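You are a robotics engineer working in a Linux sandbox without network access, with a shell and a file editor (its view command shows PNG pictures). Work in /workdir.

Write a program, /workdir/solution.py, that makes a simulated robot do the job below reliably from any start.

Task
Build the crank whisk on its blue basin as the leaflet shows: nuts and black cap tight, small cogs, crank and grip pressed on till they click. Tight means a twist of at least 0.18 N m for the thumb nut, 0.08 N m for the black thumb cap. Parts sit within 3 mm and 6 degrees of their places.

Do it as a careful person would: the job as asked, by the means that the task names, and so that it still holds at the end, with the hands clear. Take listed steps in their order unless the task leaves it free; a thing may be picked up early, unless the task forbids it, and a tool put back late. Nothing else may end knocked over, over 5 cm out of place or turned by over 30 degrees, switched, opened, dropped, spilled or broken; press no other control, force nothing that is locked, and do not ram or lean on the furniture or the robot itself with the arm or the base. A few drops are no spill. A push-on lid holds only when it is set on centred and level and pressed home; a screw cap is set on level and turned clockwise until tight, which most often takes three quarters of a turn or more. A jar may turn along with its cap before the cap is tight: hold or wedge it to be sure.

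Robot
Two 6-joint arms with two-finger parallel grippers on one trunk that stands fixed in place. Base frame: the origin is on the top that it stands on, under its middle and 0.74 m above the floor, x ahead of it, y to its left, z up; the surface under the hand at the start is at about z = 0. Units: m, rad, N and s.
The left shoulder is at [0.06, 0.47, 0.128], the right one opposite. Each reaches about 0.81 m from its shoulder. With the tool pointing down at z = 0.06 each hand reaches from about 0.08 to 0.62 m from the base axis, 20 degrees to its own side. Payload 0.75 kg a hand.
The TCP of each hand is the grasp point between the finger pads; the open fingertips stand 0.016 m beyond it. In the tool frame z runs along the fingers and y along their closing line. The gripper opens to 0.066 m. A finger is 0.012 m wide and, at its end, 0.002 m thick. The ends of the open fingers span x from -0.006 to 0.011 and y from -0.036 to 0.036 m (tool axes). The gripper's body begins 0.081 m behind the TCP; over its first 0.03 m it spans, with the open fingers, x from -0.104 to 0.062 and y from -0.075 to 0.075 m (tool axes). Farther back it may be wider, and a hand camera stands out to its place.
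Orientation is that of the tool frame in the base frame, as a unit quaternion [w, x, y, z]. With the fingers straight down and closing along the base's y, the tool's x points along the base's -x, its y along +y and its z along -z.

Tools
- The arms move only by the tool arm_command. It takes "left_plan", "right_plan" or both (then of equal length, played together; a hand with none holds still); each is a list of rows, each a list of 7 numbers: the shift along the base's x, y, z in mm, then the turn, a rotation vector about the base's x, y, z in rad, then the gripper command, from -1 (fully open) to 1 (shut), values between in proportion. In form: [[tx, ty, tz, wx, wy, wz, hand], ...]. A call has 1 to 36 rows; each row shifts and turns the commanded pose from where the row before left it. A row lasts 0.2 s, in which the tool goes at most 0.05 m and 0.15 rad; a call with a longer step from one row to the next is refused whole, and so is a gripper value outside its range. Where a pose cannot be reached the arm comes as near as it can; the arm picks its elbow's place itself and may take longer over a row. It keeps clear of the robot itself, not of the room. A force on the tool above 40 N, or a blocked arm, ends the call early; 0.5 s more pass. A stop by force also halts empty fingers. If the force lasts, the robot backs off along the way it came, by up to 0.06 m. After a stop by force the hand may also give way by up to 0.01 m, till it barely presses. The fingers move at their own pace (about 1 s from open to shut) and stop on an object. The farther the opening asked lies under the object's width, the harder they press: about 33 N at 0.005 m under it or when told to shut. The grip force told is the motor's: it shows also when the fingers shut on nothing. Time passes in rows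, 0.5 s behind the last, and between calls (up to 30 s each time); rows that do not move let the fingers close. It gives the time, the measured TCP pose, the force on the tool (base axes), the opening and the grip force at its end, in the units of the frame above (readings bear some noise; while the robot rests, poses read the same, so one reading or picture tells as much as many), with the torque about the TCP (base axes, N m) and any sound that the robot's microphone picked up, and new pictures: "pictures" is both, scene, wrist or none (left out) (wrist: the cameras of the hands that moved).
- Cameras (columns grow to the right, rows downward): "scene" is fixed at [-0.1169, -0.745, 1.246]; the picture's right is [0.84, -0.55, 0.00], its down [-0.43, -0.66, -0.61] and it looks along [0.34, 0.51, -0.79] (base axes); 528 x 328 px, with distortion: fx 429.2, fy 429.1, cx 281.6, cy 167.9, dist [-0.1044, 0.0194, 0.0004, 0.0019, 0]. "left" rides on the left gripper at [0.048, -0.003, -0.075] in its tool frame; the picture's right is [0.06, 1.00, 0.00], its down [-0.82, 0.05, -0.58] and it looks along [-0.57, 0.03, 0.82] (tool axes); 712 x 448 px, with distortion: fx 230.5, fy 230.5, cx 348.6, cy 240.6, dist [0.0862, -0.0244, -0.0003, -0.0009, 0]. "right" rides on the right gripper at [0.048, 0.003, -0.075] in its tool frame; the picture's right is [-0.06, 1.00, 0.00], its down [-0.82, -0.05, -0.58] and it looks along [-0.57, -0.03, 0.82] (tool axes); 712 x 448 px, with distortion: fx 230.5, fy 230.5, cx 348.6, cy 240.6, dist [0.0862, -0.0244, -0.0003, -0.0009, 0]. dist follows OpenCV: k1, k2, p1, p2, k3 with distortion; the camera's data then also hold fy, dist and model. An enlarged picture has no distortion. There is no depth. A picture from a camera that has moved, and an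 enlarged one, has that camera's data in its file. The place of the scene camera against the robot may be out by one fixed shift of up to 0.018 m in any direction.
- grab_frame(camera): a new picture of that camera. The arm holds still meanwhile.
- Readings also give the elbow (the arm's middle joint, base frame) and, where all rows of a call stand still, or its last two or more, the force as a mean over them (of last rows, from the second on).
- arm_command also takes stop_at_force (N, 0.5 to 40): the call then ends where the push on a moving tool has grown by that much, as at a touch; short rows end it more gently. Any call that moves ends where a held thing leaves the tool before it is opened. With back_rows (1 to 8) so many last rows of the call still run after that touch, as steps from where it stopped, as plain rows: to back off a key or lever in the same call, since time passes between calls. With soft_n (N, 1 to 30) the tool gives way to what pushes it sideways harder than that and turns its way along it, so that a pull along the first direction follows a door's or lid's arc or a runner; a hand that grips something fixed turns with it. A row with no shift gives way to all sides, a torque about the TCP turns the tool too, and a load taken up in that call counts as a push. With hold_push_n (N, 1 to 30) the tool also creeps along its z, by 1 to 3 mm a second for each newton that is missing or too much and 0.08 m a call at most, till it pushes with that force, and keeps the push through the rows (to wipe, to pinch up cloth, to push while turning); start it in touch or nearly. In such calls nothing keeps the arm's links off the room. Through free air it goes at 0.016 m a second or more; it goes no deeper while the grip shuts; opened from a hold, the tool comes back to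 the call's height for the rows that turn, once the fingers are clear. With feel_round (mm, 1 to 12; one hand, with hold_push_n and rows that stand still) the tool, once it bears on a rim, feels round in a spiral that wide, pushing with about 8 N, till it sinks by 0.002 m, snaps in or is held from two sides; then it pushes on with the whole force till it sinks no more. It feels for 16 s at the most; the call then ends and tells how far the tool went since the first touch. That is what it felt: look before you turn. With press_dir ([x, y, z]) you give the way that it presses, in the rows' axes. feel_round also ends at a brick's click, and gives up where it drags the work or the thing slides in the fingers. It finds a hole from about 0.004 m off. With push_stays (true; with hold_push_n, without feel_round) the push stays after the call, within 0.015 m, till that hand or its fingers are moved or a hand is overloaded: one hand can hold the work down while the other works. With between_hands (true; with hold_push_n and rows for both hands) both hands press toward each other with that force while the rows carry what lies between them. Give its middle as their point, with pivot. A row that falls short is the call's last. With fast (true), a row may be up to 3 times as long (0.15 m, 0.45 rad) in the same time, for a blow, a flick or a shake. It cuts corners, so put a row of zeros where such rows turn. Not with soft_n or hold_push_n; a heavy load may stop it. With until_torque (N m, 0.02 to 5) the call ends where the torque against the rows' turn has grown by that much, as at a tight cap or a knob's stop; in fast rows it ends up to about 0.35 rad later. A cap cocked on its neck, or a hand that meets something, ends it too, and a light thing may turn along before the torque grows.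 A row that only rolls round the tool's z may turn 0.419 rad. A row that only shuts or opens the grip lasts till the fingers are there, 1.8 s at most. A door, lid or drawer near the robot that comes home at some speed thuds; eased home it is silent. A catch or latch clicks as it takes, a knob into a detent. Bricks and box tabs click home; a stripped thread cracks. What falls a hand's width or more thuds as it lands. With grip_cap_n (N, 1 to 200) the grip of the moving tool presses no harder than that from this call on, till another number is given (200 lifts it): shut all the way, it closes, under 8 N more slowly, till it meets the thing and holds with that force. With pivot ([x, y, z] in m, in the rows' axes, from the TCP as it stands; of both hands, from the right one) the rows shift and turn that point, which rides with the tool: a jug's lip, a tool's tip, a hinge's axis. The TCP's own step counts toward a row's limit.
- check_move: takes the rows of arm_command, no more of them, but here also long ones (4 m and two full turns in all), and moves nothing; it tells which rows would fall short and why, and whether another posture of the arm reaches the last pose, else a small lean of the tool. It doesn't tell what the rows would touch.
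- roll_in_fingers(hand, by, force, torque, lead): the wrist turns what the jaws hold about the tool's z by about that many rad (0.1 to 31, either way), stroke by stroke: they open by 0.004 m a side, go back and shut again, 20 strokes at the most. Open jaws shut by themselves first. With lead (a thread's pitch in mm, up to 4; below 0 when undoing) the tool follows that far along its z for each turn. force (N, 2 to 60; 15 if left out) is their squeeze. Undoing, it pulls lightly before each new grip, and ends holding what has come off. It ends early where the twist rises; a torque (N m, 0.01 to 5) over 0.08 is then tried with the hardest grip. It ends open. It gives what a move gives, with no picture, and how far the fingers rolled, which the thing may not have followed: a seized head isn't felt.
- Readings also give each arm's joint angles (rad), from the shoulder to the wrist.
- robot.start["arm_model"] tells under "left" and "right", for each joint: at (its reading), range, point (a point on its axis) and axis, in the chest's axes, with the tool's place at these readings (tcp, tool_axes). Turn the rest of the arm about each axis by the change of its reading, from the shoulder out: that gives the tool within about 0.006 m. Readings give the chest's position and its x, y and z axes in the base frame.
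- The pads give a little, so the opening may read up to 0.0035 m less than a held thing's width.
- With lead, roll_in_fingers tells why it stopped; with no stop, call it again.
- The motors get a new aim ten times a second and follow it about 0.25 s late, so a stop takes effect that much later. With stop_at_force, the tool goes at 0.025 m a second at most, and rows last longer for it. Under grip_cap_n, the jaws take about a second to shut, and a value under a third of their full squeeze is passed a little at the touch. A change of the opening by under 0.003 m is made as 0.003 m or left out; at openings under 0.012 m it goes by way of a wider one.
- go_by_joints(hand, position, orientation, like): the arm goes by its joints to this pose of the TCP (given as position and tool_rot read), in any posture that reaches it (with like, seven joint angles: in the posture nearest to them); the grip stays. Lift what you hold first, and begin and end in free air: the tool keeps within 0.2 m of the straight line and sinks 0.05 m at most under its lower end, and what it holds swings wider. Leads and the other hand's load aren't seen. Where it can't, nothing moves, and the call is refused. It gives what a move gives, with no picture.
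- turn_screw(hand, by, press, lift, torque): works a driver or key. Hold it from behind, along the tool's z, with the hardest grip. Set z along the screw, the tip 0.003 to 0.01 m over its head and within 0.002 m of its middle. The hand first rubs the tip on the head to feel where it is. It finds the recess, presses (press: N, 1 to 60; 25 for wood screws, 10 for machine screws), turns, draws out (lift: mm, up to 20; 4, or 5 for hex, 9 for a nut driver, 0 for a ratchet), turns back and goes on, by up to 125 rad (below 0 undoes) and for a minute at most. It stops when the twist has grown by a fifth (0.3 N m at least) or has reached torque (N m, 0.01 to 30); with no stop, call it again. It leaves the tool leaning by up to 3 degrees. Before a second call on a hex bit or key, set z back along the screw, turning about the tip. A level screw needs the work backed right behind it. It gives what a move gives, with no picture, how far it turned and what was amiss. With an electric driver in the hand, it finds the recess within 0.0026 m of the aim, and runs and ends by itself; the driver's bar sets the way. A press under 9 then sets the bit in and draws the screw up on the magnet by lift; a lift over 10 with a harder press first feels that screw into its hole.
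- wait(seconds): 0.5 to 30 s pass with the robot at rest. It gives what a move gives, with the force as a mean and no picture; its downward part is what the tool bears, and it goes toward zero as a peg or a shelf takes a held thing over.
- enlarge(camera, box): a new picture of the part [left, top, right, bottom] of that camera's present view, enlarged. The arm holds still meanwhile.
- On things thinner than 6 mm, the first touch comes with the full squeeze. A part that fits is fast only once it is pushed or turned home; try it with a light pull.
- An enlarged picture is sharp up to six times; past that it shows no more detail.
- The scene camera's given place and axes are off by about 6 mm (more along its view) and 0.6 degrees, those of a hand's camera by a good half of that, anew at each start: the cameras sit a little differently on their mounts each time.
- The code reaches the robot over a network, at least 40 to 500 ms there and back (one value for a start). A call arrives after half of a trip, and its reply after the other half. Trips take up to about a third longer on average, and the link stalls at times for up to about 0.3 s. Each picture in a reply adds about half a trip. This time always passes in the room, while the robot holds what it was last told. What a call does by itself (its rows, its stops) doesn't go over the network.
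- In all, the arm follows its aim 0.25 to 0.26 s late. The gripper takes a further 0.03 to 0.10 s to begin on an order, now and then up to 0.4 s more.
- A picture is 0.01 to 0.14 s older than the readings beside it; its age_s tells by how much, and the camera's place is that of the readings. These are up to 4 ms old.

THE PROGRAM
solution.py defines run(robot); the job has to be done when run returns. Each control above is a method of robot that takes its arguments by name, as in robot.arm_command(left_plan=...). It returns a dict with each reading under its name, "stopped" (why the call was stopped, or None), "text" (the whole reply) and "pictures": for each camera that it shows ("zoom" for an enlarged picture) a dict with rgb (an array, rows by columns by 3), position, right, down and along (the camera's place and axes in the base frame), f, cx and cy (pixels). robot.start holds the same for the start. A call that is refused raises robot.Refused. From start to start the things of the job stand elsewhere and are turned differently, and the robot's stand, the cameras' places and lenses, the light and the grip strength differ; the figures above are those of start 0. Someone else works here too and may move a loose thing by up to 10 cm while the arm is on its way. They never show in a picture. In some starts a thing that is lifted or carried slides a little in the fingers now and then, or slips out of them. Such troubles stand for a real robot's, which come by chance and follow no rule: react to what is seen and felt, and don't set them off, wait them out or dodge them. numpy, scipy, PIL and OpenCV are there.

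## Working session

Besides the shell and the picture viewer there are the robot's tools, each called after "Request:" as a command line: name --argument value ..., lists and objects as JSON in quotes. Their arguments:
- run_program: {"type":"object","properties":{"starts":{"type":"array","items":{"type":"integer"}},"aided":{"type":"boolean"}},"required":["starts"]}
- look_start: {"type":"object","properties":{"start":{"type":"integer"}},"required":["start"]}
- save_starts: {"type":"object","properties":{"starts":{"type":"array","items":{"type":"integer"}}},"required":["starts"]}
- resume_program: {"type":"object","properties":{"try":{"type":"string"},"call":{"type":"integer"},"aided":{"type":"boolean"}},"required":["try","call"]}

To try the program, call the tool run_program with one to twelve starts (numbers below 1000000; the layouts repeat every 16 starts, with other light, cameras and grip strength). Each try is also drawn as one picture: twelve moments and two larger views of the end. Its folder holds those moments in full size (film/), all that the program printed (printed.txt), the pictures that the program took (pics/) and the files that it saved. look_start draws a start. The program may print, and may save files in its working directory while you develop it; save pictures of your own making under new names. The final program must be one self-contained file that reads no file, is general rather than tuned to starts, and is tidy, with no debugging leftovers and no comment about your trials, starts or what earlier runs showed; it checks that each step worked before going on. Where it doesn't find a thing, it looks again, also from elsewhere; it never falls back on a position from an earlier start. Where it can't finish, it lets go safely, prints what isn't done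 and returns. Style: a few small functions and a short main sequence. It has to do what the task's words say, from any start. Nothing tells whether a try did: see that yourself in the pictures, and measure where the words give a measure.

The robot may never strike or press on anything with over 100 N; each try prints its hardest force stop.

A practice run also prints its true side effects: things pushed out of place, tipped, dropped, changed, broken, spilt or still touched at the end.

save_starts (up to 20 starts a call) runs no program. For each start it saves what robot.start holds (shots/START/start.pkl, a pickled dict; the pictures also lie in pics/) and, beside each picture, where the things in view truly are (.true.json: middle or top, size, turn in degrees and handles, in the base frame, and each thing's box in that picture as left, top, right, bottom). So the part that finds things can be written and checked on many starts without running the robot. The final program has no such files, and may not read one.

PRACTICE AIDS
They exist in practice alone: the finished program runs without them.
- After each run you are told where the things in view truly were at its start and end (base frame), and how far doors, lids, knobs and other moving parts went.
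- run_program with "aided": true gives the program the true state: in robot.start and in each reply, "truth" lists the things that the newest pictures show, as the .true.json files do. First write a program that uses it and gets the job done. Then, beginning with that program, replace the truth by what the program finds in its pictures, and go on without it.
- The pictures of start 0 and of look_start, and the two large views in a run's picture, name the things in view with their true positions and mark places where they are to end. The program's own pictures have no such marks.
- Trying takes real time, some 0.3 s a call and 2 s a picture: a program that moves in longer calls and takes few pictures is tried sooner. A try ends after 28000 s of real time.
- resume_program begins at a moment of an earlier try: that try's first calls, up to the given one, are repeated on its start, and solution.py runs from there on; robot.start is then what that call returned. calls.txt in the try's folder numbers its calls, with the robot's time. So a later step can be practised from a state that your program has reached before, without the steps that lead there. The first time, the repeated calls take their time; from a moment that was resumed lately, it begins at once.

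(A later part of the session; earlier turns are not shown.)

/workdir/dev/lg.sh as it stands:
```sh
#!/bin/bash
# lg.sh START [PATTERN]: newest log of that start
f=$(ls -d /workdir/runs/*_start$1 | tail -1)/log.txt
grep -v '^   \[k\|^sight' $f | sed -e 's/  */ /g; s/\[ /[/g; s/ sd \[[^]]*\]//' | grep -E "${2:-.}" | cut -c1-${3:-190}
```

```bash
cd /workdir
echo 0; dev/lg.sh 0 '.' 175 | awk '/MOUNT crank/{c++} c>=1' | grep -E 'MOUNT|CK|>>| on |seated|press|held0|FAILED|TIGHTEN|twist|see guard' | cut -c1-150; dev/lg.sh 0 '.' | awk '/MOUNT thumb cap/{c++} c>=1' | grep -E 'NUT' | cut -c6-24 | tr '\n' ';'; echo; echo 4; dev/lg.sh 4 '.' 175 | awk '/MOUNT crank/{c++} c>=1' | grep -v relax | tail -12| cut -c1-150; echo 6; dev/lg.sh 6 . | tail -7 | cut -c1-200
```

```text
0
MOUNT crank 12.386 right [-0.26 0. -0.97] [0.96 0.55 0.98 0.15 1.43 2.45]
 width 26.8 33.2 held0 [0.07 -0.14 17.89]
 on [0.08 -0.23 3.36 -0.32 0.46 -0.34]
 press 18 False [8.9, 9.8, 24.8]
 >> 1042.6 heard: snap
 press 26 True [8.6, 11.2, 29.4]
 seated True True [0.95 0.57 1.89 2.57 0.63 -1.72]
== CK done crank call 771 t 1049.5
MOUNT grip 4.321 right [0.61 0. -0.79] [0.99 0.11 1.69 -0.17 0.72 0.22]
 width 23.8 32.9 held0 [11.09 -0.34 23.93]
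 on [1. 0.46 3.55 -1.51 -0.08 0.04]
 press 18 False [-0.3, -0.1, 22.6]
 >> 1090.4 heard: snap
 press 26 True [0.5, -3.1, 31.8]
 seated True True [-0.96 -0.23 1.74 -0.76 0.77 0.02]
== CK done grip call 818 t 1099.4
MOUNT thumb cap 2.201 left [-0.07 -0.25 -0.97] [-1.09 0.54 0.95 0.16 1.44 2.57]
 width 25.6 33.4 held0 [-0.28 0.29 21.14]
 on [1.52 -0.35 3.26 -0.21 0.19 -0.22]
 seated True True [1.55 -0.58 3.24 -0.08 0.1 0. ]
== CK done thumb cap call 859 t 1150.0
TIGHTEN left 21 [0.3 0.07 -0.95]
 >> 1327.5 stopped in row 2 (left hand): the torque grew by the amount asked; the commanded pose is now the measured one
 twist -1.252 0.02 [0.07, 0.17, 0.25]
== CK tight thumb cap call 981 t 1337.2
MOUNT guard 18.109 left [0. -0.26 -0.97] [-0.89 0.7 0.85 -0.15 1.38 0.7 ]
 see guard 0.77 at [-200.81 -130.02 11.7 ] moved [-0.03 1.22 0.29 -2.86 0.51 -0.03] | err [-1.78 1.28 -0.39] tilt 1.6/0 yaw -83.0
 see guard 0.73 at [-200.73 -129.8 12.41] moved [0.08 0.22 0.71 0.23 0.33 -0.14] | err [-1.6 1.31 0.04] tilt 1.2/0 yaw -83.0
 width 10.8 33.1 held0 [4.46 -51.8 28.13]
 see guard 0.7 at [-200.14 -130.29 38.66] moved [0.72 -0.87 -0.57 0.33 -1.25 -0.27] | err [-1.27 0.4 0.36] tilt 2.3/1 yaw -83.0
 >> 1359.6 stopped in row 2 (left hand): the force on the tool passed its limit at 51 N (the readings are from after the stop); the commanded pose is 
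 see guard 0.32 at [4.95 -1.87 128.94] moved [1.57 -0.41 -3.27 -0.94 -3.8 -0.5 ] | err [-0.3 0.18 -1.01] tilt 3.7/24 yaw -89.0
FAILED the guard has slipped
[2.51 -1.23 3.11 -0;[2.08 -0.43 2.81 -0;[1.9 -0.72 2.32 -0.;[1.19 -0.64 1.02 -0;[1.57 0.15 -0.21 -0;[1.24 -0.11 -0.46 -;[1.5 0.04 -0.54 -0.;[1.17 0.16 -0.97 -0;[0.96 0.03 -1.11 -0;
4
 see whisk 0.73 at [1.32 -0.86 11.17] moved [-0.83 -0.57 -0.16 -0.25 0.43 0.01] | err [0.77 0.4 -0.93] tilt 0.5/0 yaw -89.0
 aim 2 0.31 above 4.82
 lower 0 [-0.15 -0. 16.82 0.46 -0.25 0.03] lead [3. -42. -8. 0. 8. -4.]
 lower 0 [-1.51 -1.18 12.86 -0.19 0.06 0.22] lead [2. -4. -13. 2. 4. -2.]
 lower 0 [-1.1 -0.99 11.82 -0.26 -0.06 0.44] lead [2. 2. -13. 3. 6. 2.]
 lower 0 [-0.17 -0.59 5.18 -0.9 0.29 0.39] lead [2. -6. -9. 5. 3. 1.]
 lower 0 [-0.5 -0.69 4.47 -0.98 0.37 0.4 ] lead [2. 1. -10. 5. 3. 1.]
 see crank 0.68 at [1.8 -1.05 161.02] moved [0.05 -0.01 -0.02 -0.04 -0.1 0.05] | err [1.43 0.53 2.3 ] tilt 1.1/1 yaw -89.0
 held [1.68 -0.28 16.46] [0.28 0. -0.96] width 26.7
 on [-0.24 -0.6 4.35 -1.01 0.27 0.45]
 press 18 False [6.6, 8.2, 23.0]
 press 26 False [7.1, 9.6, 29.4]
6
 see beater 0.78 at [155.62 124.11 39.96] moved [-0.49 -0.85 -0.42 -0.44 0.3 -0.17] | err [-0.01 -0.75 0.96] tilt 0.4/0 yaw 37.0
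 held [24.66 0.42 93.06] [-0.26 -0. -0.96] width 8.8
 travel [-0.67 34.39 220.27] spare 5.0 top 237.978
 >> 135.3 heard: thud | stopped in row 5 (left hand): the held thing left the tool; the commanded pose is now the measured one
 travel [-0.67 34.39 220.27] spare 4.304 top 245.068
 relax [-1.82 -18.15 -7.78 0.22 2.05 0.51] 
FAILED the beater has slipped
```

```bash
cd /workdir && dev/lg.sh 27 '.' 175 | awk '/MOUNT bridge/{c++} c>=1' | grep -v 'relax\|travel' | head -36 | cut -c1-150
```

```text
MOUNT bridge 0.462 left [0.13 -0.22 -0.97] [-1.04 0.48 1.14 -0.02 1.2 -0.02]
 see bridge 0.66 at [-9.96 300.39 25.33] moved [0.04 0.39 1.33 0.24 -0.08 0.01] | err [-0.01 0.23 1.33] tilt 0.2/0 yaw -90.0
 see bridge 0.68 at [-10.14 300.36 24.75] moved [-0.19 -0.03 -0.58 -0.16 -0.09 -0.1 ] | err [-0.25 0.31 0.75] tilt 0.2/0 yaw -90.0
 aim 1 0.888 above 0.038
 width 9.2 32.6 held0 [12.14 -0.38 49.87]
 see bridge 0.69 at [-11.5 301.95 55.83] moved [0.74 0.44 1.56 -0.28 -0.21 0.17] | err [0.21 -0.02 1.83] tilt 0.4/0 yaw -90.0
 held [11.75 0.48 48.36] [-0.25 -0. -0.97] width 9.2
 see bridge 0.67 at [-0.67 -2.07 152.77] moved [0.01 0.12 -0.27 0.16 0.04 -0. ] | err [-0.48 -0.41 0.77] tilt 0.6/1 yaw -89.0
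 held [11.91 0.55 48.6 ] [-0.25 -0. -0.97] width 9.2
 see whisk 0.78 at [0.24 -0.2 11.19] moved [0.54 0.39 -0.37 0.03 -0.27 -0.58] | err [-0.05 -0.23 -0.91] tilt 0.3/0 yaw -90.0
 see bridge 0.67 at [1.98 0.43 144.17] moved [-0.02 -0. 0.01 -0.04 -0.02 -0.03] | err [-1.11 0.52 1.17] tilt 0.2/0 yaw -89.0
 held [11.91 0.54 48.59] [-0.25 -0. -0.97] width 9.2
 see whisk 0.79 at [-0.1 -0.3 11.61] moved [0.13 -0.05 0.42 -0.01 -0.21 0.01] | err [-0.31 -0.29 -0.49] tilt 0.2/0 yaw -90.0
 aim 1 0.629 above 4.414
 lower 0 [-0.34 0.59 32.91 -0.52 0.31 -0.07] lead [4. -53. 7. -1. -12. 4.]
 lower 0 [0.55 1.58 31.21 -0.62 0.38 -0.1 ] lead [0. -9. -4. 2. -4. -0.]
 lower 0 [0.8 1.36 26.96 -0.34 0.63 -0.06] lead [-1. -10. -5. 3. -2. -0.]
 lower 0 [0.67 1.09 24. -0.12 0.76 -0.16] lead [-0. -8. -5. 4. -1. -2.]
 lower 0 [0.73 1.2 21.24 0.09 0.9 -0.17] lead [-1. -5. -7. 4. 1. -2.]
 lower 0 [0.66 1.09 12.47 0.24 0.95 -0.19] lead [-0. -8. -4. 3. -2. -3.]
 lower 0 [2.04 -1.91 8.81 -0.5 0.59 -0.12] lead [0. -7. 6. 4. 1. -2.]
 lower 0 [2.31 -2.53 8.69 -1.15 0.17 -0.09] lead [1. 5. 10. 4. -1. -1.]
 lower 1 [1.42 -2.19 8.41 -1.12 0.3 0.31] lead [2. 6. 7. 5. 14. 1.]
 lower 2 [0.46 -1.6 8.76 -0.72 0.16 -0.41] lead [4. 5. 10. 2. 17. -4.]
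 lower 2 [0.46 -1.95 8.54 -0.77 0.06 -0.4 ] lead [5. 13. 8. 1. 20. -3.]
 lower 3 [-1. -1.14 8.4 -0.56 0.47 -0.18] lead [5. 12. 10. 3. 20. -6.]
 lower 4 [-1.04 -0.96 7.92 -0.48 0.43 0.09] lead [6. 12. 9. 6. 22. -4.]
 lower 5 [-1.66 -0.08 7.7 0.01 0.27 -0.14] lead [9. 10. 12. 5. 16. -3.]
 see bridge 0.61 at [-4.43 1.91 138.51] moved [-0.46 1.42 1.16 3.27 1.49 -0.52] | err [-0.88 0.34 0.39] tilt 4.7/5 yaw -90.0
 held [13.06 0.84 47.12] [-0.31 -0.01 -0.95] width 9.2
 see whisk 0.8 at [-1.86 0.78 11.21] moved [-1.42 1.06 -0.4 -0.05 -0.18 2.74] | err [-0.05 -0.18 -0.89] tilt 0.2/0 yaw -91.0
 see bridge 0.7 at [-1.78 0.05 141.66] moved [-0.14 -0.07 -0.27 0.02 0.42 -1.94] | err [-0.61 -0.07 0.66] tilt 0.3/0 yaw -89.0
 held [13.16 0.69 47.37] [-0.32 -0. -0.95] width 9.2
 see whisk 0.8 at [-1.35 0.25 11.36] moved [0.81 -0.59 0.15 0.02 -0.16 1.77] | err [0.48 -0.77 -0.74] tilt 0.2/0 yaw -91.0
 aim 1 0.642 above 4.732
 lower 0 [0.49 0.38 33.23 -0.34 -0.3 -0.06] lead [-2. -49. -2. 2. -7. -6.]
```

```bash
cd /workdir && wc -l dev/*.py
```

```text
  237 dev/act.py
   52 dev/aided.py
  181 dev/arm.py
   19 dev/armfit.py
   48 dev/bundle.py
  226 dev/core.py
   85 dev/dbg.py
   30 dev/geo.py
   18 dev/kin.py
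   50 dev/lib.py
   14 dev/mont.py
   56 dev/move.py
   95 dev/parts.py
   85 dev/see.py
   56 dev/shapes.py
   21 dev/sol_aided.py
   39 dev/vis.py
  125 dev/work.py
 1437 total
```

```bash
cd /workdir && cat dev/core.py dev/arm.py
```

```text
"""Lengths are in mm."""
import cv2
import numpy as np
from numpy.linalg import inv, norm
from scipy.spatial import ConvexHull
from scipy.spatial.transform import Rotation

X, Y, Z = np.eye(3)
from dbg import *  # DEV
cv2.setNumThreads(1)

class Failed(Exception):
    """A step that did not work."""

# ---------------------------------------------------------------- poses

def unit(v):
    return v / np.maximum(norm(v, axis=-1, keepdims=True), 1e-12)

def turn(rotvec):
    v = np.array(rotvec, float)
    return Rotation.from_rotvec(v.reshape(-1, 3)).as_matrix().reshape(v.shape + (3,))

def about(axis, angle):
    return turn(np.multiply.outer(angle, axis))

def pose(p=(0, 0, 0), R=np.eye(3)):
    T = np.zeros(np.broadcast_shapes(np.shape(p)[:-1], R.shape[:-2]) + (4, 4))
    T[..., :3, :3], T[..., :3, 3], T[..., 3, 3] = R, p, 1
    return T

def apply(T, P):
    return np.asarray(P) @ np.swapaxes(T[..., :3, :3], -1, -2) + (T[:, None, :3, 3] if T.ndim > 2 else T[:3, 3])

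def nudge(T, step):
    """T shifted by step[:3] and turned about its own origin by step[3:]."""
    return pose(T[..., :3, 3] + step[..., :3], turn(step[..., 3:]) @ T[..., :3, :3])

def raised(T, by):
    return pose(np.multiply.outer(by, Z)) @ T

def gap(A, B):
    """The step that nudges B to A."""
    R = A[..., :3, :3] @ np.swapaxes(B[..., :3, :3], -1, -2)
    twist = Rotation.from_matrix(R.reshape(-1, 3, 3)).as_rotvec().reshape(R.shape[:-1])
    return np.concatenate([A[..., :3, 3] - B[..., :3, 3], twist], -1)

def between(A, B, n):
    return nudge(A, np.linspace(0, gap(B, A), n))

# ---------------------------------------------------------------- shapes

def ring(r, z, x=0, y=0, n=32):
    a = np.arange(n) * 2 * np.pi / n
    return np.c_[x + r * np.cos(a), y + r * np.sin(a), np.full(n, z)]

def lathe(*profile, x=0, y=0, n=32):
    """Rings of a turned body; the profile (r, z) runs out, up and in."""
    return np.array([ring(r, z, x, y, n) for r, z in profile])

def prism(corners, z0, z1):
    edge = np.array(corners, float)
    middle = np.tile(edge.mean(0), (len(edge), 1))
    return np.array([np.c_[c, np.full(len(c), z)] for c, z in ((middle, z0), (edge, z0), (edge, z1), (middle, z1))])

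def box(x0, x1, y0, y1, z0, z1):
    return prism([(x0, y0), (x1, y0), (x1, y1), (x0, y1)], z0, z1)

def star(count, *marks):
    """Corners of a toothed wheel; marks are (part of the pitch, radius)."""
    return [r * about(Z, 2 * np.pi * (k + part) / count)[:2, 0] for k in range(count) for part, r in marks]

def hole(r, z, x=0, y=0, under=False):
    return lathe((r, z), (0, z), x=x, y=y)[::-1 if under else 1]

def wire(r, *bends):
    """A round wire through these points (x, z)."""
    P = np.array([(x, 0, z) for x, z in bends])
    out = np.cross(Y, unit(np.gradient(P, axis=0)))
    return P[:, None] + ring(r, 0, n=11)[:, :2] @ np.stack([out, np.tile(Y, (len(P), 1))], 1)

class Shape:
    """Bodies given as stacks of rings; keeps their faces and points along their edges."""
    def __init__(self, *bodies, spacing=1.5):
        quads, edges = [], []
        for g in bodies:
            nxt = np.roll(g, -1, 1)
            q = np.stack([g[:-1], nxt[:-1], nxt[1:], g[1:]], 2)
            n = unit(np.cross(q[:, :, 2] - q[:, :, 0], q[:, :, 3] - q[:, :, 1]))
            quads.append(np.concatenate([q, n[:, :, None]], 2).reshape(-1, 5, 3))
            rim = np.stack([g, nxt, np.r_[n[:1], n], np.r_[n, n[-1:]]], 2)
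            side = np.stack([g[:-1], g[1:], np.roll(n, 1, 1), n], 2)
            open_end = np.zeros(rim.shape[:2], bool)
            open_end[[0, -1]] = True
            for e, sharp in ((rim, open_end), (side, False)):
                sharp = sharp | ((e[:, :, 2] * e[:, :, 3]).sum(-1) < .8)
                edges.append(np.c_[e.reshape(-1, 12), sharp.ravel()])
        quads, edges = np.concatenate(quads), np.concatenate(edges)
        self.faces, self.normals = quads[:, :4], quads[:, 4]
        run = edges[:, 3:6] - edges[:, :3]
        ends = np.cumsum(norm(run, axis=1))
        marks = np.arange(spacing / 2, ends[-1], spacing)
        k = np.searchsorted(ends, marks)
        self.along = unit(run[k])
        self.points = edges[k, 3:6] - self.along * (ends[k] - marks)[:, None]
        self.n1, self.n2, self.sharp = edges[k, 6:9], edges[k, 9:12], edges[k, 12] > 0
        self.edge_of, self.raw, self.frac = k, edges, 1 - (ends[k] - marks) / norm(run[k], axis=1)  # DEV

    def hides(self, eye, P, margin=.7):
        """Which of the points P the shape hides from the eye."""
        Q = self.faces - eye
        height = (self.normals * Q[:, 0]).sum(1)
        front = height < 0
        Q, rays = Q[front], P - eye
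        walls = np.cross(Q, np.roll(Q, -1, 1))
        inside = np.ones((len(P), len(Q)), bool)
        for k in range(4):
            inside &= rays @ walls[:, k].T <= 1e-6
        short = rays * (1 - margin / norm(rays, axis=1, keepdims=True))
        return (inside & (short @ self.normals[front].T < height[front])).any(1)

    def outline(self, eye):
        """Indices of the points that lie on a contour or a crease that faces the eye."""
        to_eye = eye - self.points
        a, b = (to_eye * self.n1).sum(1) > 0, (to_eye * self.n2).sum(1) > 0
        return np.flatnonzero((a != b) | (self.sharp & a))

# ---------------------------------------------------------------- pictures

def pyramid(image):
    levels = [image]
    for _ in range(4):
        levels.append(cv2.pyrDown(levels[-1]))
    return levels

class View:
    """A picture without distortion, and the pose of its camera."""
    def __init__(self, rgb, f, centre, T, screens=()):
        self.rgb, self.f, self.centre, self.T, self.screens = rgb, f, np.array(centre), T, list(screens)
        log = np.log(rgb.astype(np.float32) + 12)
        mix = np.float32([[.33, .34, .33], [1, -1, 0], [.4, .4, -.8]])
        self.levels, self.grain = pyramid(cv2.transform(log, mix)), None

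    def pixels(self, P):
        C = apply(inv(self.T), P)
        return C[..., :2] / np.maximum(C[..., 2:], 1) * self.f + self.centre

    def inside(self, uv, margin=3):
        return ((uv > margin) & (uv < np.array(self.rgb.shape[1::-1]) - margin)).all(-1)

    def edges(self, shape, T, most=400):
        """Points and directions of the edges of the shape at T that show in this picture."""
        eye = apply(inv(T), self.T[:3, 3])
        k = shape.outline(eye)
        k = k[self.inside(self.pixels(apply(T, shape.points[k])))]
        length = np.cumsum(norm(np.cross(shape.along[k], unit(shape.points[k] - eye)), axis=1))
        k = k[np.diff(np.floor(length / max(1, len(k) / most / 2)), prepend=0) > 0]
        k = k[~shape.hides(eye, shape.points[k])]
        for other, at in self.screens:
            k = k[~other.hides(apply(inv(at), self.T[:3, 3]), apply(inv(at) @ T, shape.points[k]))]
        self.last_k = k  # DEV
        return apply(T, shape.points[k]), shape.along[k] @ T[:3, :3].T

    def match(self, P, D, level):
        """How well each set of edge points P with directions D lies along the picture's edges."""
        if not self.grain:
            gx, gy = (cv2.Sobel(self.levels[0], -1, *d, scale=.25) for d in ((1, 0), (0, 1)))
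            xx, yy, xy = (gx * gx).sum(2), (gy * gy).sum(2), (gx * gy).sum(2)
            self.grain = pyramid(np.dstack([yy - xx, -2 * xy]) / (xx + yy + .12 ** 2)[..., None])
        uv = self.pixels(P)
        u, v = np.moveaxis(unit(self.pixels(P + .1 * D) - uv), -1, 0)
        g = cv2.remap(self.grain[level], np.float32(uv / 2 ** level), None, cv2.INTER_LINEAR)
        return (g[..., 0] * (u * u - v * v) + g[..., 1] * 2 * u * v).mean(-1)

    def profile(self, P, D, level, reach):
        """Where edges lie across the model's edges, and how these offsets follow a shift of P.

        Gives offsets (pixels of that level), their strengths and the gradient of the offset."""
        uv, scale = self.pixels(P), 2 ** level
        along = unit(self.pixels(P + .1 * D) - uv)
        across = along[:, ::-1] * [1, -1]
        steps = np.arange(-reach - 2, reach + 3)
        line = uv[:, None] / scale + steps[:, None] * across[:, None]
        colour = sum(cv2.remap(self.levels[level], np.float32(line + t * along[:, None]), None,
                               cv2.INTER_LINEAR, borderMode=cv2.BORDER_REPLICATE) for t in (-3, -1.5, 0, 1.5, 3)) / 5
        g = norm(colour[:, 2:] - colour[:, :-2], axis=2)
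        before, here, after = g[:, :-2], g[:, 1:-1], g[:, 2:]
        peak = (here > before) & (here >= after)
        offsets = steps[2:-2] + peak * .5 * (after - before) / np.maximum(2 * here - before - after, 1e-6)
        strength = peak * here ** 2 / (here ** 2 + .08 ** 2)
        shift = np.stack([((self.pixels(P + .01 * e) - uv) * across).sum(1) for e in np.eye(3)], 1) * 100 / scale
        return offsets, strength, shift

def fit(shape, T, views, reach, prior=None, rounds=2):
    """Pose of the shape near T whose edges lie on those in the views.

    reach: how far off (mm) the edges may be at first. prior(T): residuals that the pose has to keep small.
    Gives the pose, the share of the edges found, and the information matrix of the pose."""
    scale = [v.f / norm(T[:3, 3] - v.T[:3, 3]) for v in views]
    top = max(0, min(4, int(np.ceil(np.log2(reach * max(scale) / 7)))))
    score, H = 0, np.zeros((6, 6))
    for level in [*range(top, 0, -1), *[0] * rounds]:
        rows = []
        for v, s in zip(views, scale):
            P, D = v.edges(shape, T)
            if len(P):
                offsets, strength, shift = v.profile(P, D, max(0, level - int(np.log2(max(scale) / s))), 7)
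                rows.append((offsets, strength, np.c_[shift, np.cross(P - T[:3, 3], shift)]))
        if not rows:
            return T, 0, H
        offsets, strength, J = map(np.concatenate, zip(*rows))
        r0, Jp = np.zeros(0), np.zeros((0, 6))
        if prior:
            r0 = prior(T)
            Jp = np.stack([(prior(nudge(T, e * 1e-4)) - r0) * 1e4 for e in np.eye(6)], 1)
        step = np.zeros(6)
        for width in (4, 3, 2.2, 1.6, 1.2, 1) if level == top else (2.5, 1.8, 1.3, 1, 1):
            for _ in range(2):
                w = strength * np.exp(-.5 * ((offsets - (J @ step)[:, None]) / width) ** 2)
                total = w.sum(1)
                target, trust = (w * offsets).sum(1) / (total + 1e-9), total / (total + .25) / 12
                H = J.T @ (J * trust[:, None])
                damp = np.diag([1e-3] * 3 + [3] * 3)
                step = np.linalg.solve(H + Jp.T @ Jp + damp, J.T @ (trust * target) - Jp.T @ r0)
        T, score = nudge(T, step), w.max(1).mean()
    return T, score, H
from core import *  # DEV

# ---------------------------------------------------------------- the arms

UPPER, BEND, FORE, HAND = 305.85, .196, 300., 199.7
LIMITS = np.array([[-2.6, -1.7, .42, -2.3, .3, -2.85], [2.6, 1.15, 2.82, 2.3, 2.05, 2.85]])
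PLAY = np.array([3, 17, 4, 2, 2, 2.5]) / 1000      # how far a moving joint trails its command
SAG = np.array([0, -18, 0, 0, -6, 0]) / 1000       # and how far the weight holds it off
DOWN = np.diag([-1., 1, -1])
OPEN = 66
FINGER_TIP = [(-26.2, -16.5, 17.1, 4.1, 20.45), (16.1, -1.2, 8.8, -.15, 1.37), (16.1, 3.8, 3.8, .6, .6)]
FINGER_HULL = [(-70, -33, 31, 6, 52), (-52, -27, 30, 5, 50), (-42, -23, 27, 4, 45), (-30, -19, 20, 3.4, 24),
               (16.8, -1.7, 9.4, -.7, 2), (16.8, 3.8, 3.8, .6, .6)]

def forward(q):
    """Tool pose, from the shoulder, at these joint angles."""
    q = np.moveaxis(q, -1, 0)
    upper, fore = about(Z, q[0]) @ about(Y, np.array([q[1] + BEND, q[1] + q[2]]))
    tool = fore @ about(Z, q[3]) @ about(Y, q[4]) @ about(Z, q[5])
    return pose(upper @ Z * UPPER + fore @ Z * FORE + tool @ Z * HAND, tool)

def inverse(T):
    """Joint angles for this tool pose; out of reach, those of the all but stretched arm."""
    x, y, z = np.moveaxis(T[..., :3, 3] - T[..., :3, 2] * HAND, -1, 0)
    d, waist, rise = np.minimum(norm([x, y, z], axis=0), 603), np.arctan2(y, x), np.arctan2(np.hypot(x, y), z)
    a, b = (np.arccos(np.clip((u * u + d * d - v * v) / (2 * u * d), -1, 1)) for u, v in ((UPPER, FORE), (FORE, UPPER)))
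    M = about(Y, -rise - b) @ about(Z, -waist) @ T[..., :3, :3]
    return np.stack([waist, rise - a - BEND, a + b + BEND, np.arctan2(M[..., 1, 2], M[..., 0, 2]),
                     np.arccos(np.clip(M[..., 2, 2], -1, 1)), np.arctan2(M[..., 2, 1], -M[..., 2, 0])], -1)

PARKED = inverse(pose([210, 0, 190], about(Y, -.15) @ DOWN))

def jaws(width, sections):
    """Rings of the two fingers, from sections (z, x0, x1, y0, y1) of one that is shut."""
    one = np.array([[(x0, y0, z), (x1, y0, z), (x1, y1, z), (x0, y1, z)] for z, x0, x1, y0, y1 in sections])
    one = one + Y * width / 2
    return one, (one * [1, -1, 1])[:, ::-1]

def camera_pose(picture):
    axes = np.array([picture['right'], picture['down'], picture['along']]).T
    return pose(1000 * np.array(picture['position']), Rotation.from_matrix(axes).as_matrix())

class Arm:
    """One arm with its hand camera. Poses are those in the room: the readings, corrected by what it has seen."""
    DOUBT = np.r_[50, 50, 10, .015, .015, .1, .01, .01, [.04] * 3, [4] * 3, [.007] * 3]

    def __init__(self, robot, side):
        self.robot, self.side = robot, side
        self.shoulder = pose(1000 * (np.array(robot.start['arm_model'][side]['point'][1]) + robot.start['chest position']))
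        self.pads = pose(Y * (-1.1 if side == 'left' else 1.1))       # the middle of the jaws in the tool frame
        self.lens = robot.start['pictures'][side]
        self.base, self.sightings = self.shoulder, []
        self.errors = np.zeros(17)                                    # of the base, five joints and the camera's mount
        self.grip, self.play, self.clicked = -1, np.zeros(6), False
        self.read(robot.start)
        self.order, self.sure = self.q + SAG, False                   # the joint angles that it was last told
        self.mount = inv(self.shoulder @ forward(self.q)) @ camera_pose(self.lens)

    def read(self, reply):
        w, x, y, z = reply[self.side + '_tool_rot']
        T = pose(1000 * np.array(reply[self.side + '_position']), Rotation.from_quat([x, y, z, w]).as_matrix())
        self.reply, self.q, self.width = reply, inverse(inv(self.shoulder) @ T), 1000 * reply[self.side + '_width']
        return reply

    def flange(self, q, errors):
        return nudge(self.base, errors[:6]) @ forward(q + np.r_[0, errors[6:11]])

    def tool(self, q=None):
        return self.flange(self.q if q is None else q, self.errors) @ self.pads

    def camera(self, q, errors):
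        return self.flange(q, errors) @ nudge(self.mount, errors[11:])

    def joints(self, T):
        return inverse(inv(nudge(self.base, self.errors[:6])) @ T @ inv(self.pads)) - np.r_[0, self.errors[6:11]]

    def heading(self, P):
        x, y = np.moveaxis(P - self.base[:3, 3] - self.errors[:3], -1, 0)[:2]
        return np.arctan2(y, x)

    def facing(self, P, distance, lean, swing=0., roll=0.):
        """Tool pose at which the camera sees P from that distance, clear of the fingers."""
        R = about(Z, self.heading(P) + swing) @ about(Y, -np.asarray(lean)) @ DOWN @ about(Z, roll + swing)
        return pose(P - R @ (self.mount[:3, 3] + distance * unit(Z - .1 * X)), R)

    def slack(self, T):
        """How far (rad) the joints stay from their limits at T."""
        q = self.joints(T)
        return np.minimum(q - LIMITS[0], LIMITS[1] - q).min(-1)

    def send(self, orders, **options):
        """Give the arm these joint angles, one a row. Tells whether it went through them all."""
        T = forward(np.array([self.order, *orders]))
        plan = [[*map(float, row), float(self.grip)] for row in gap(T[1:], T[:-1])]
        reply = self.read(self.robot.arm_command(**{self.side + '_plan': plan}, **options))
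        if extra(reply): log('    >>', reply['t'], extra(reply))  # DEV
        self.order = orders[-1]
        self.clicked |= 'snap' in reply['text'] or 'click' in reply['text']
        if reply['stopped'] or 'out of reach' in reply['text'] or 'hold_push_n' in options:
            self.order, self.sure, self.play = self.q + SAG, False, np.zeros(6)
        return not reply['stopped']

    def relax(self):
        """Tell the arm to stand where it stands. That ends any push, and what it was last told is known again."""
        self.order, self.sure, self.play = np.clip(self.q + SAG, *LIMITS + [[-.1], [.1]]), True, np.zeros(6)
        T = self.shoulder @ forward(self.order)
        self.read(self.robot.go_by_joints(hand=self.side, position=(T[:3, 3] / 1000).tolist(),
                                          orientation=np.roll(Rotation.from_matrix(T[:3, :3]).as_quat(), 1).tolist()))
        log('    relax', (self.order - self.q) * 1000, extra(self.reply))  # DEV

    def stay(self, rows=1, **options):
        return self.send([self.order] * rows, **options)

    def follow(self, path, speed=1., **options):
        """Go through these joint angles, each joint led by its play. Tells whether it went unhindered."""
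        if not self.sure:
            self.relax()
        orders, reached = [self.order], self.q
        for q in path:
            moves = abs(q - reached) > .0012
            step, play = (q - reached) * moves, np.where(moves, np.sign(q - reached), self.play)
            orders += [*np.linspace(orders[-1], orders[-1] + step + PLAY * (play - self.play), int(abs(step).max() / .1) + 2)[1:]]
            reached, self.play = reached + step, play
        orders = np.array(orders)
        steps = gap(forward(orders[1:]), forward(orders[:-1]))
        most = .135 if np.ptp(orders[:, :5], axis=0).any() else .4
        rows = np.r_[0, np.cumsum(np.maximum(norm(steps[:, :3], axis=1) / 44, norm(steps[:, 3:], axis=1) / most) + 1e-6)]
        marks = np.linspace(0, rows[-1], int(rows[-1] / speed) + 2)[1:]
        orders = np.stack([np.interp(marks, rows, joint) for joint in orders.T], 1)
        return all(self.send(orders[k:k + 36], **options) for k in range(0, len(orders), 36))

    def slide(self, T, speed=.5, **options):
        """Go straight to T."""
        n = int(norm(gap(T, self.tool()) * [1, 1, 1, 200, 200, 200]) / 25) + 2
        return self.follow(self.joints(between(self.tool(), T, n)[1:]), speed, **options)

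    def park(self):
        self.follow(np.linspace(self.q, PARKED, 8))

    def set_jaws(self, width):
        self.grip = 1 - 2 * min(width, OPEN) / OPEN
        self.stay()

    def settle(self):
        self.read(self.robot.wait(seconds=.5))

    def look(self, P, screens=()):
        """An enlarged picture that holds the points P."""
        C = apply(inv(self.camera(self.q, self.errors)), P)
        ray = C[:, :2] / np.maximum(C[:, 2:], 1)
        r2 = np.minimum((ray ** 2).sum(1, keepdims=True), 2)
        k1, k2 = self.lens['dist'][:2]
        uv = ray * (1 + k1 * r2 + k2 * r2 ** 2) * self.lens['f'] + [self.lens['cx'], self.lens['cy']]
        full = np.array(self.lens['rgb'].shape[1::-1])
        low, high = np.clip([uv.min(0), uv.max(0)], 0, full)
        size = full * np.clip(((high - low) / full).max(), 1 / 6, 1)
        corner = np.clip((low + high - size) / 2, 0, full - size)
        picture = self.robot.enlarge(camera=self.side, box=np.r_[corner, corner + size].astype(int).tolist())['pictures']['zoom']
        view = View(picture['rgb'], picture['f'], (picture['cx'], picture['cy']), self.camera(self.q, self.errors),
                    [(Shape(*jaws(self.width, FINGER_HULL), spacing=20), self.tool()), *screens])
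        view.q = self.q
        return view

    def calibrate(self, view, seen, known, H):
        """Learn from a view in which a thing seems to be at `seen` and is at `known` (None: it is the fingers)."""
        noise = np.diag(np.r_[[.3] * 3, [.002] * 3] ** 2)
        weight = np.linalg.cholesky(inv(inv(H + np.diag([1e-4] * 3 + [1] * 3)) + noise)).T
        self.sightings.append((view.q, view.T, seen, self.pads if known is None else known, weight, known is None))
        q, eyes, seen, known, weight, in_hand = map(np.array, zip(*self.sightings))

        def misfit(errors):
            things = np.where(in_hand[:, None, None], self.flange(q, errors) @ known, known)
            off = gap(eyes @ inv(self.camera(q, errors)) @ things, seen)
            return np.r_[(weight @ off[..., None]).ravel(), errors / self.DOUBT]

        for _ in range(3):
            r = misfit(self.errors)
            J = np.stack([misfit(self.errors + e * 1e-3) - r for e in np.diag(self.DOUBT)], 1) * 1e3
            trust = np.r_[np.repeat(1 / (1 + (r[:-17].reshape(-1, 6) ** 2).mean(1) / 25), 6), np.ones(17)]
            self.errors = self.errors - self.DOUBT * np.linalg.solve(J.T @ (J * trust[:, None]), J.T @ (r * trust))
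        self.last_misfit = np.sqrt((r[:-17].reshape(-1, 6) ** 2).mean(1))  # DEV
```

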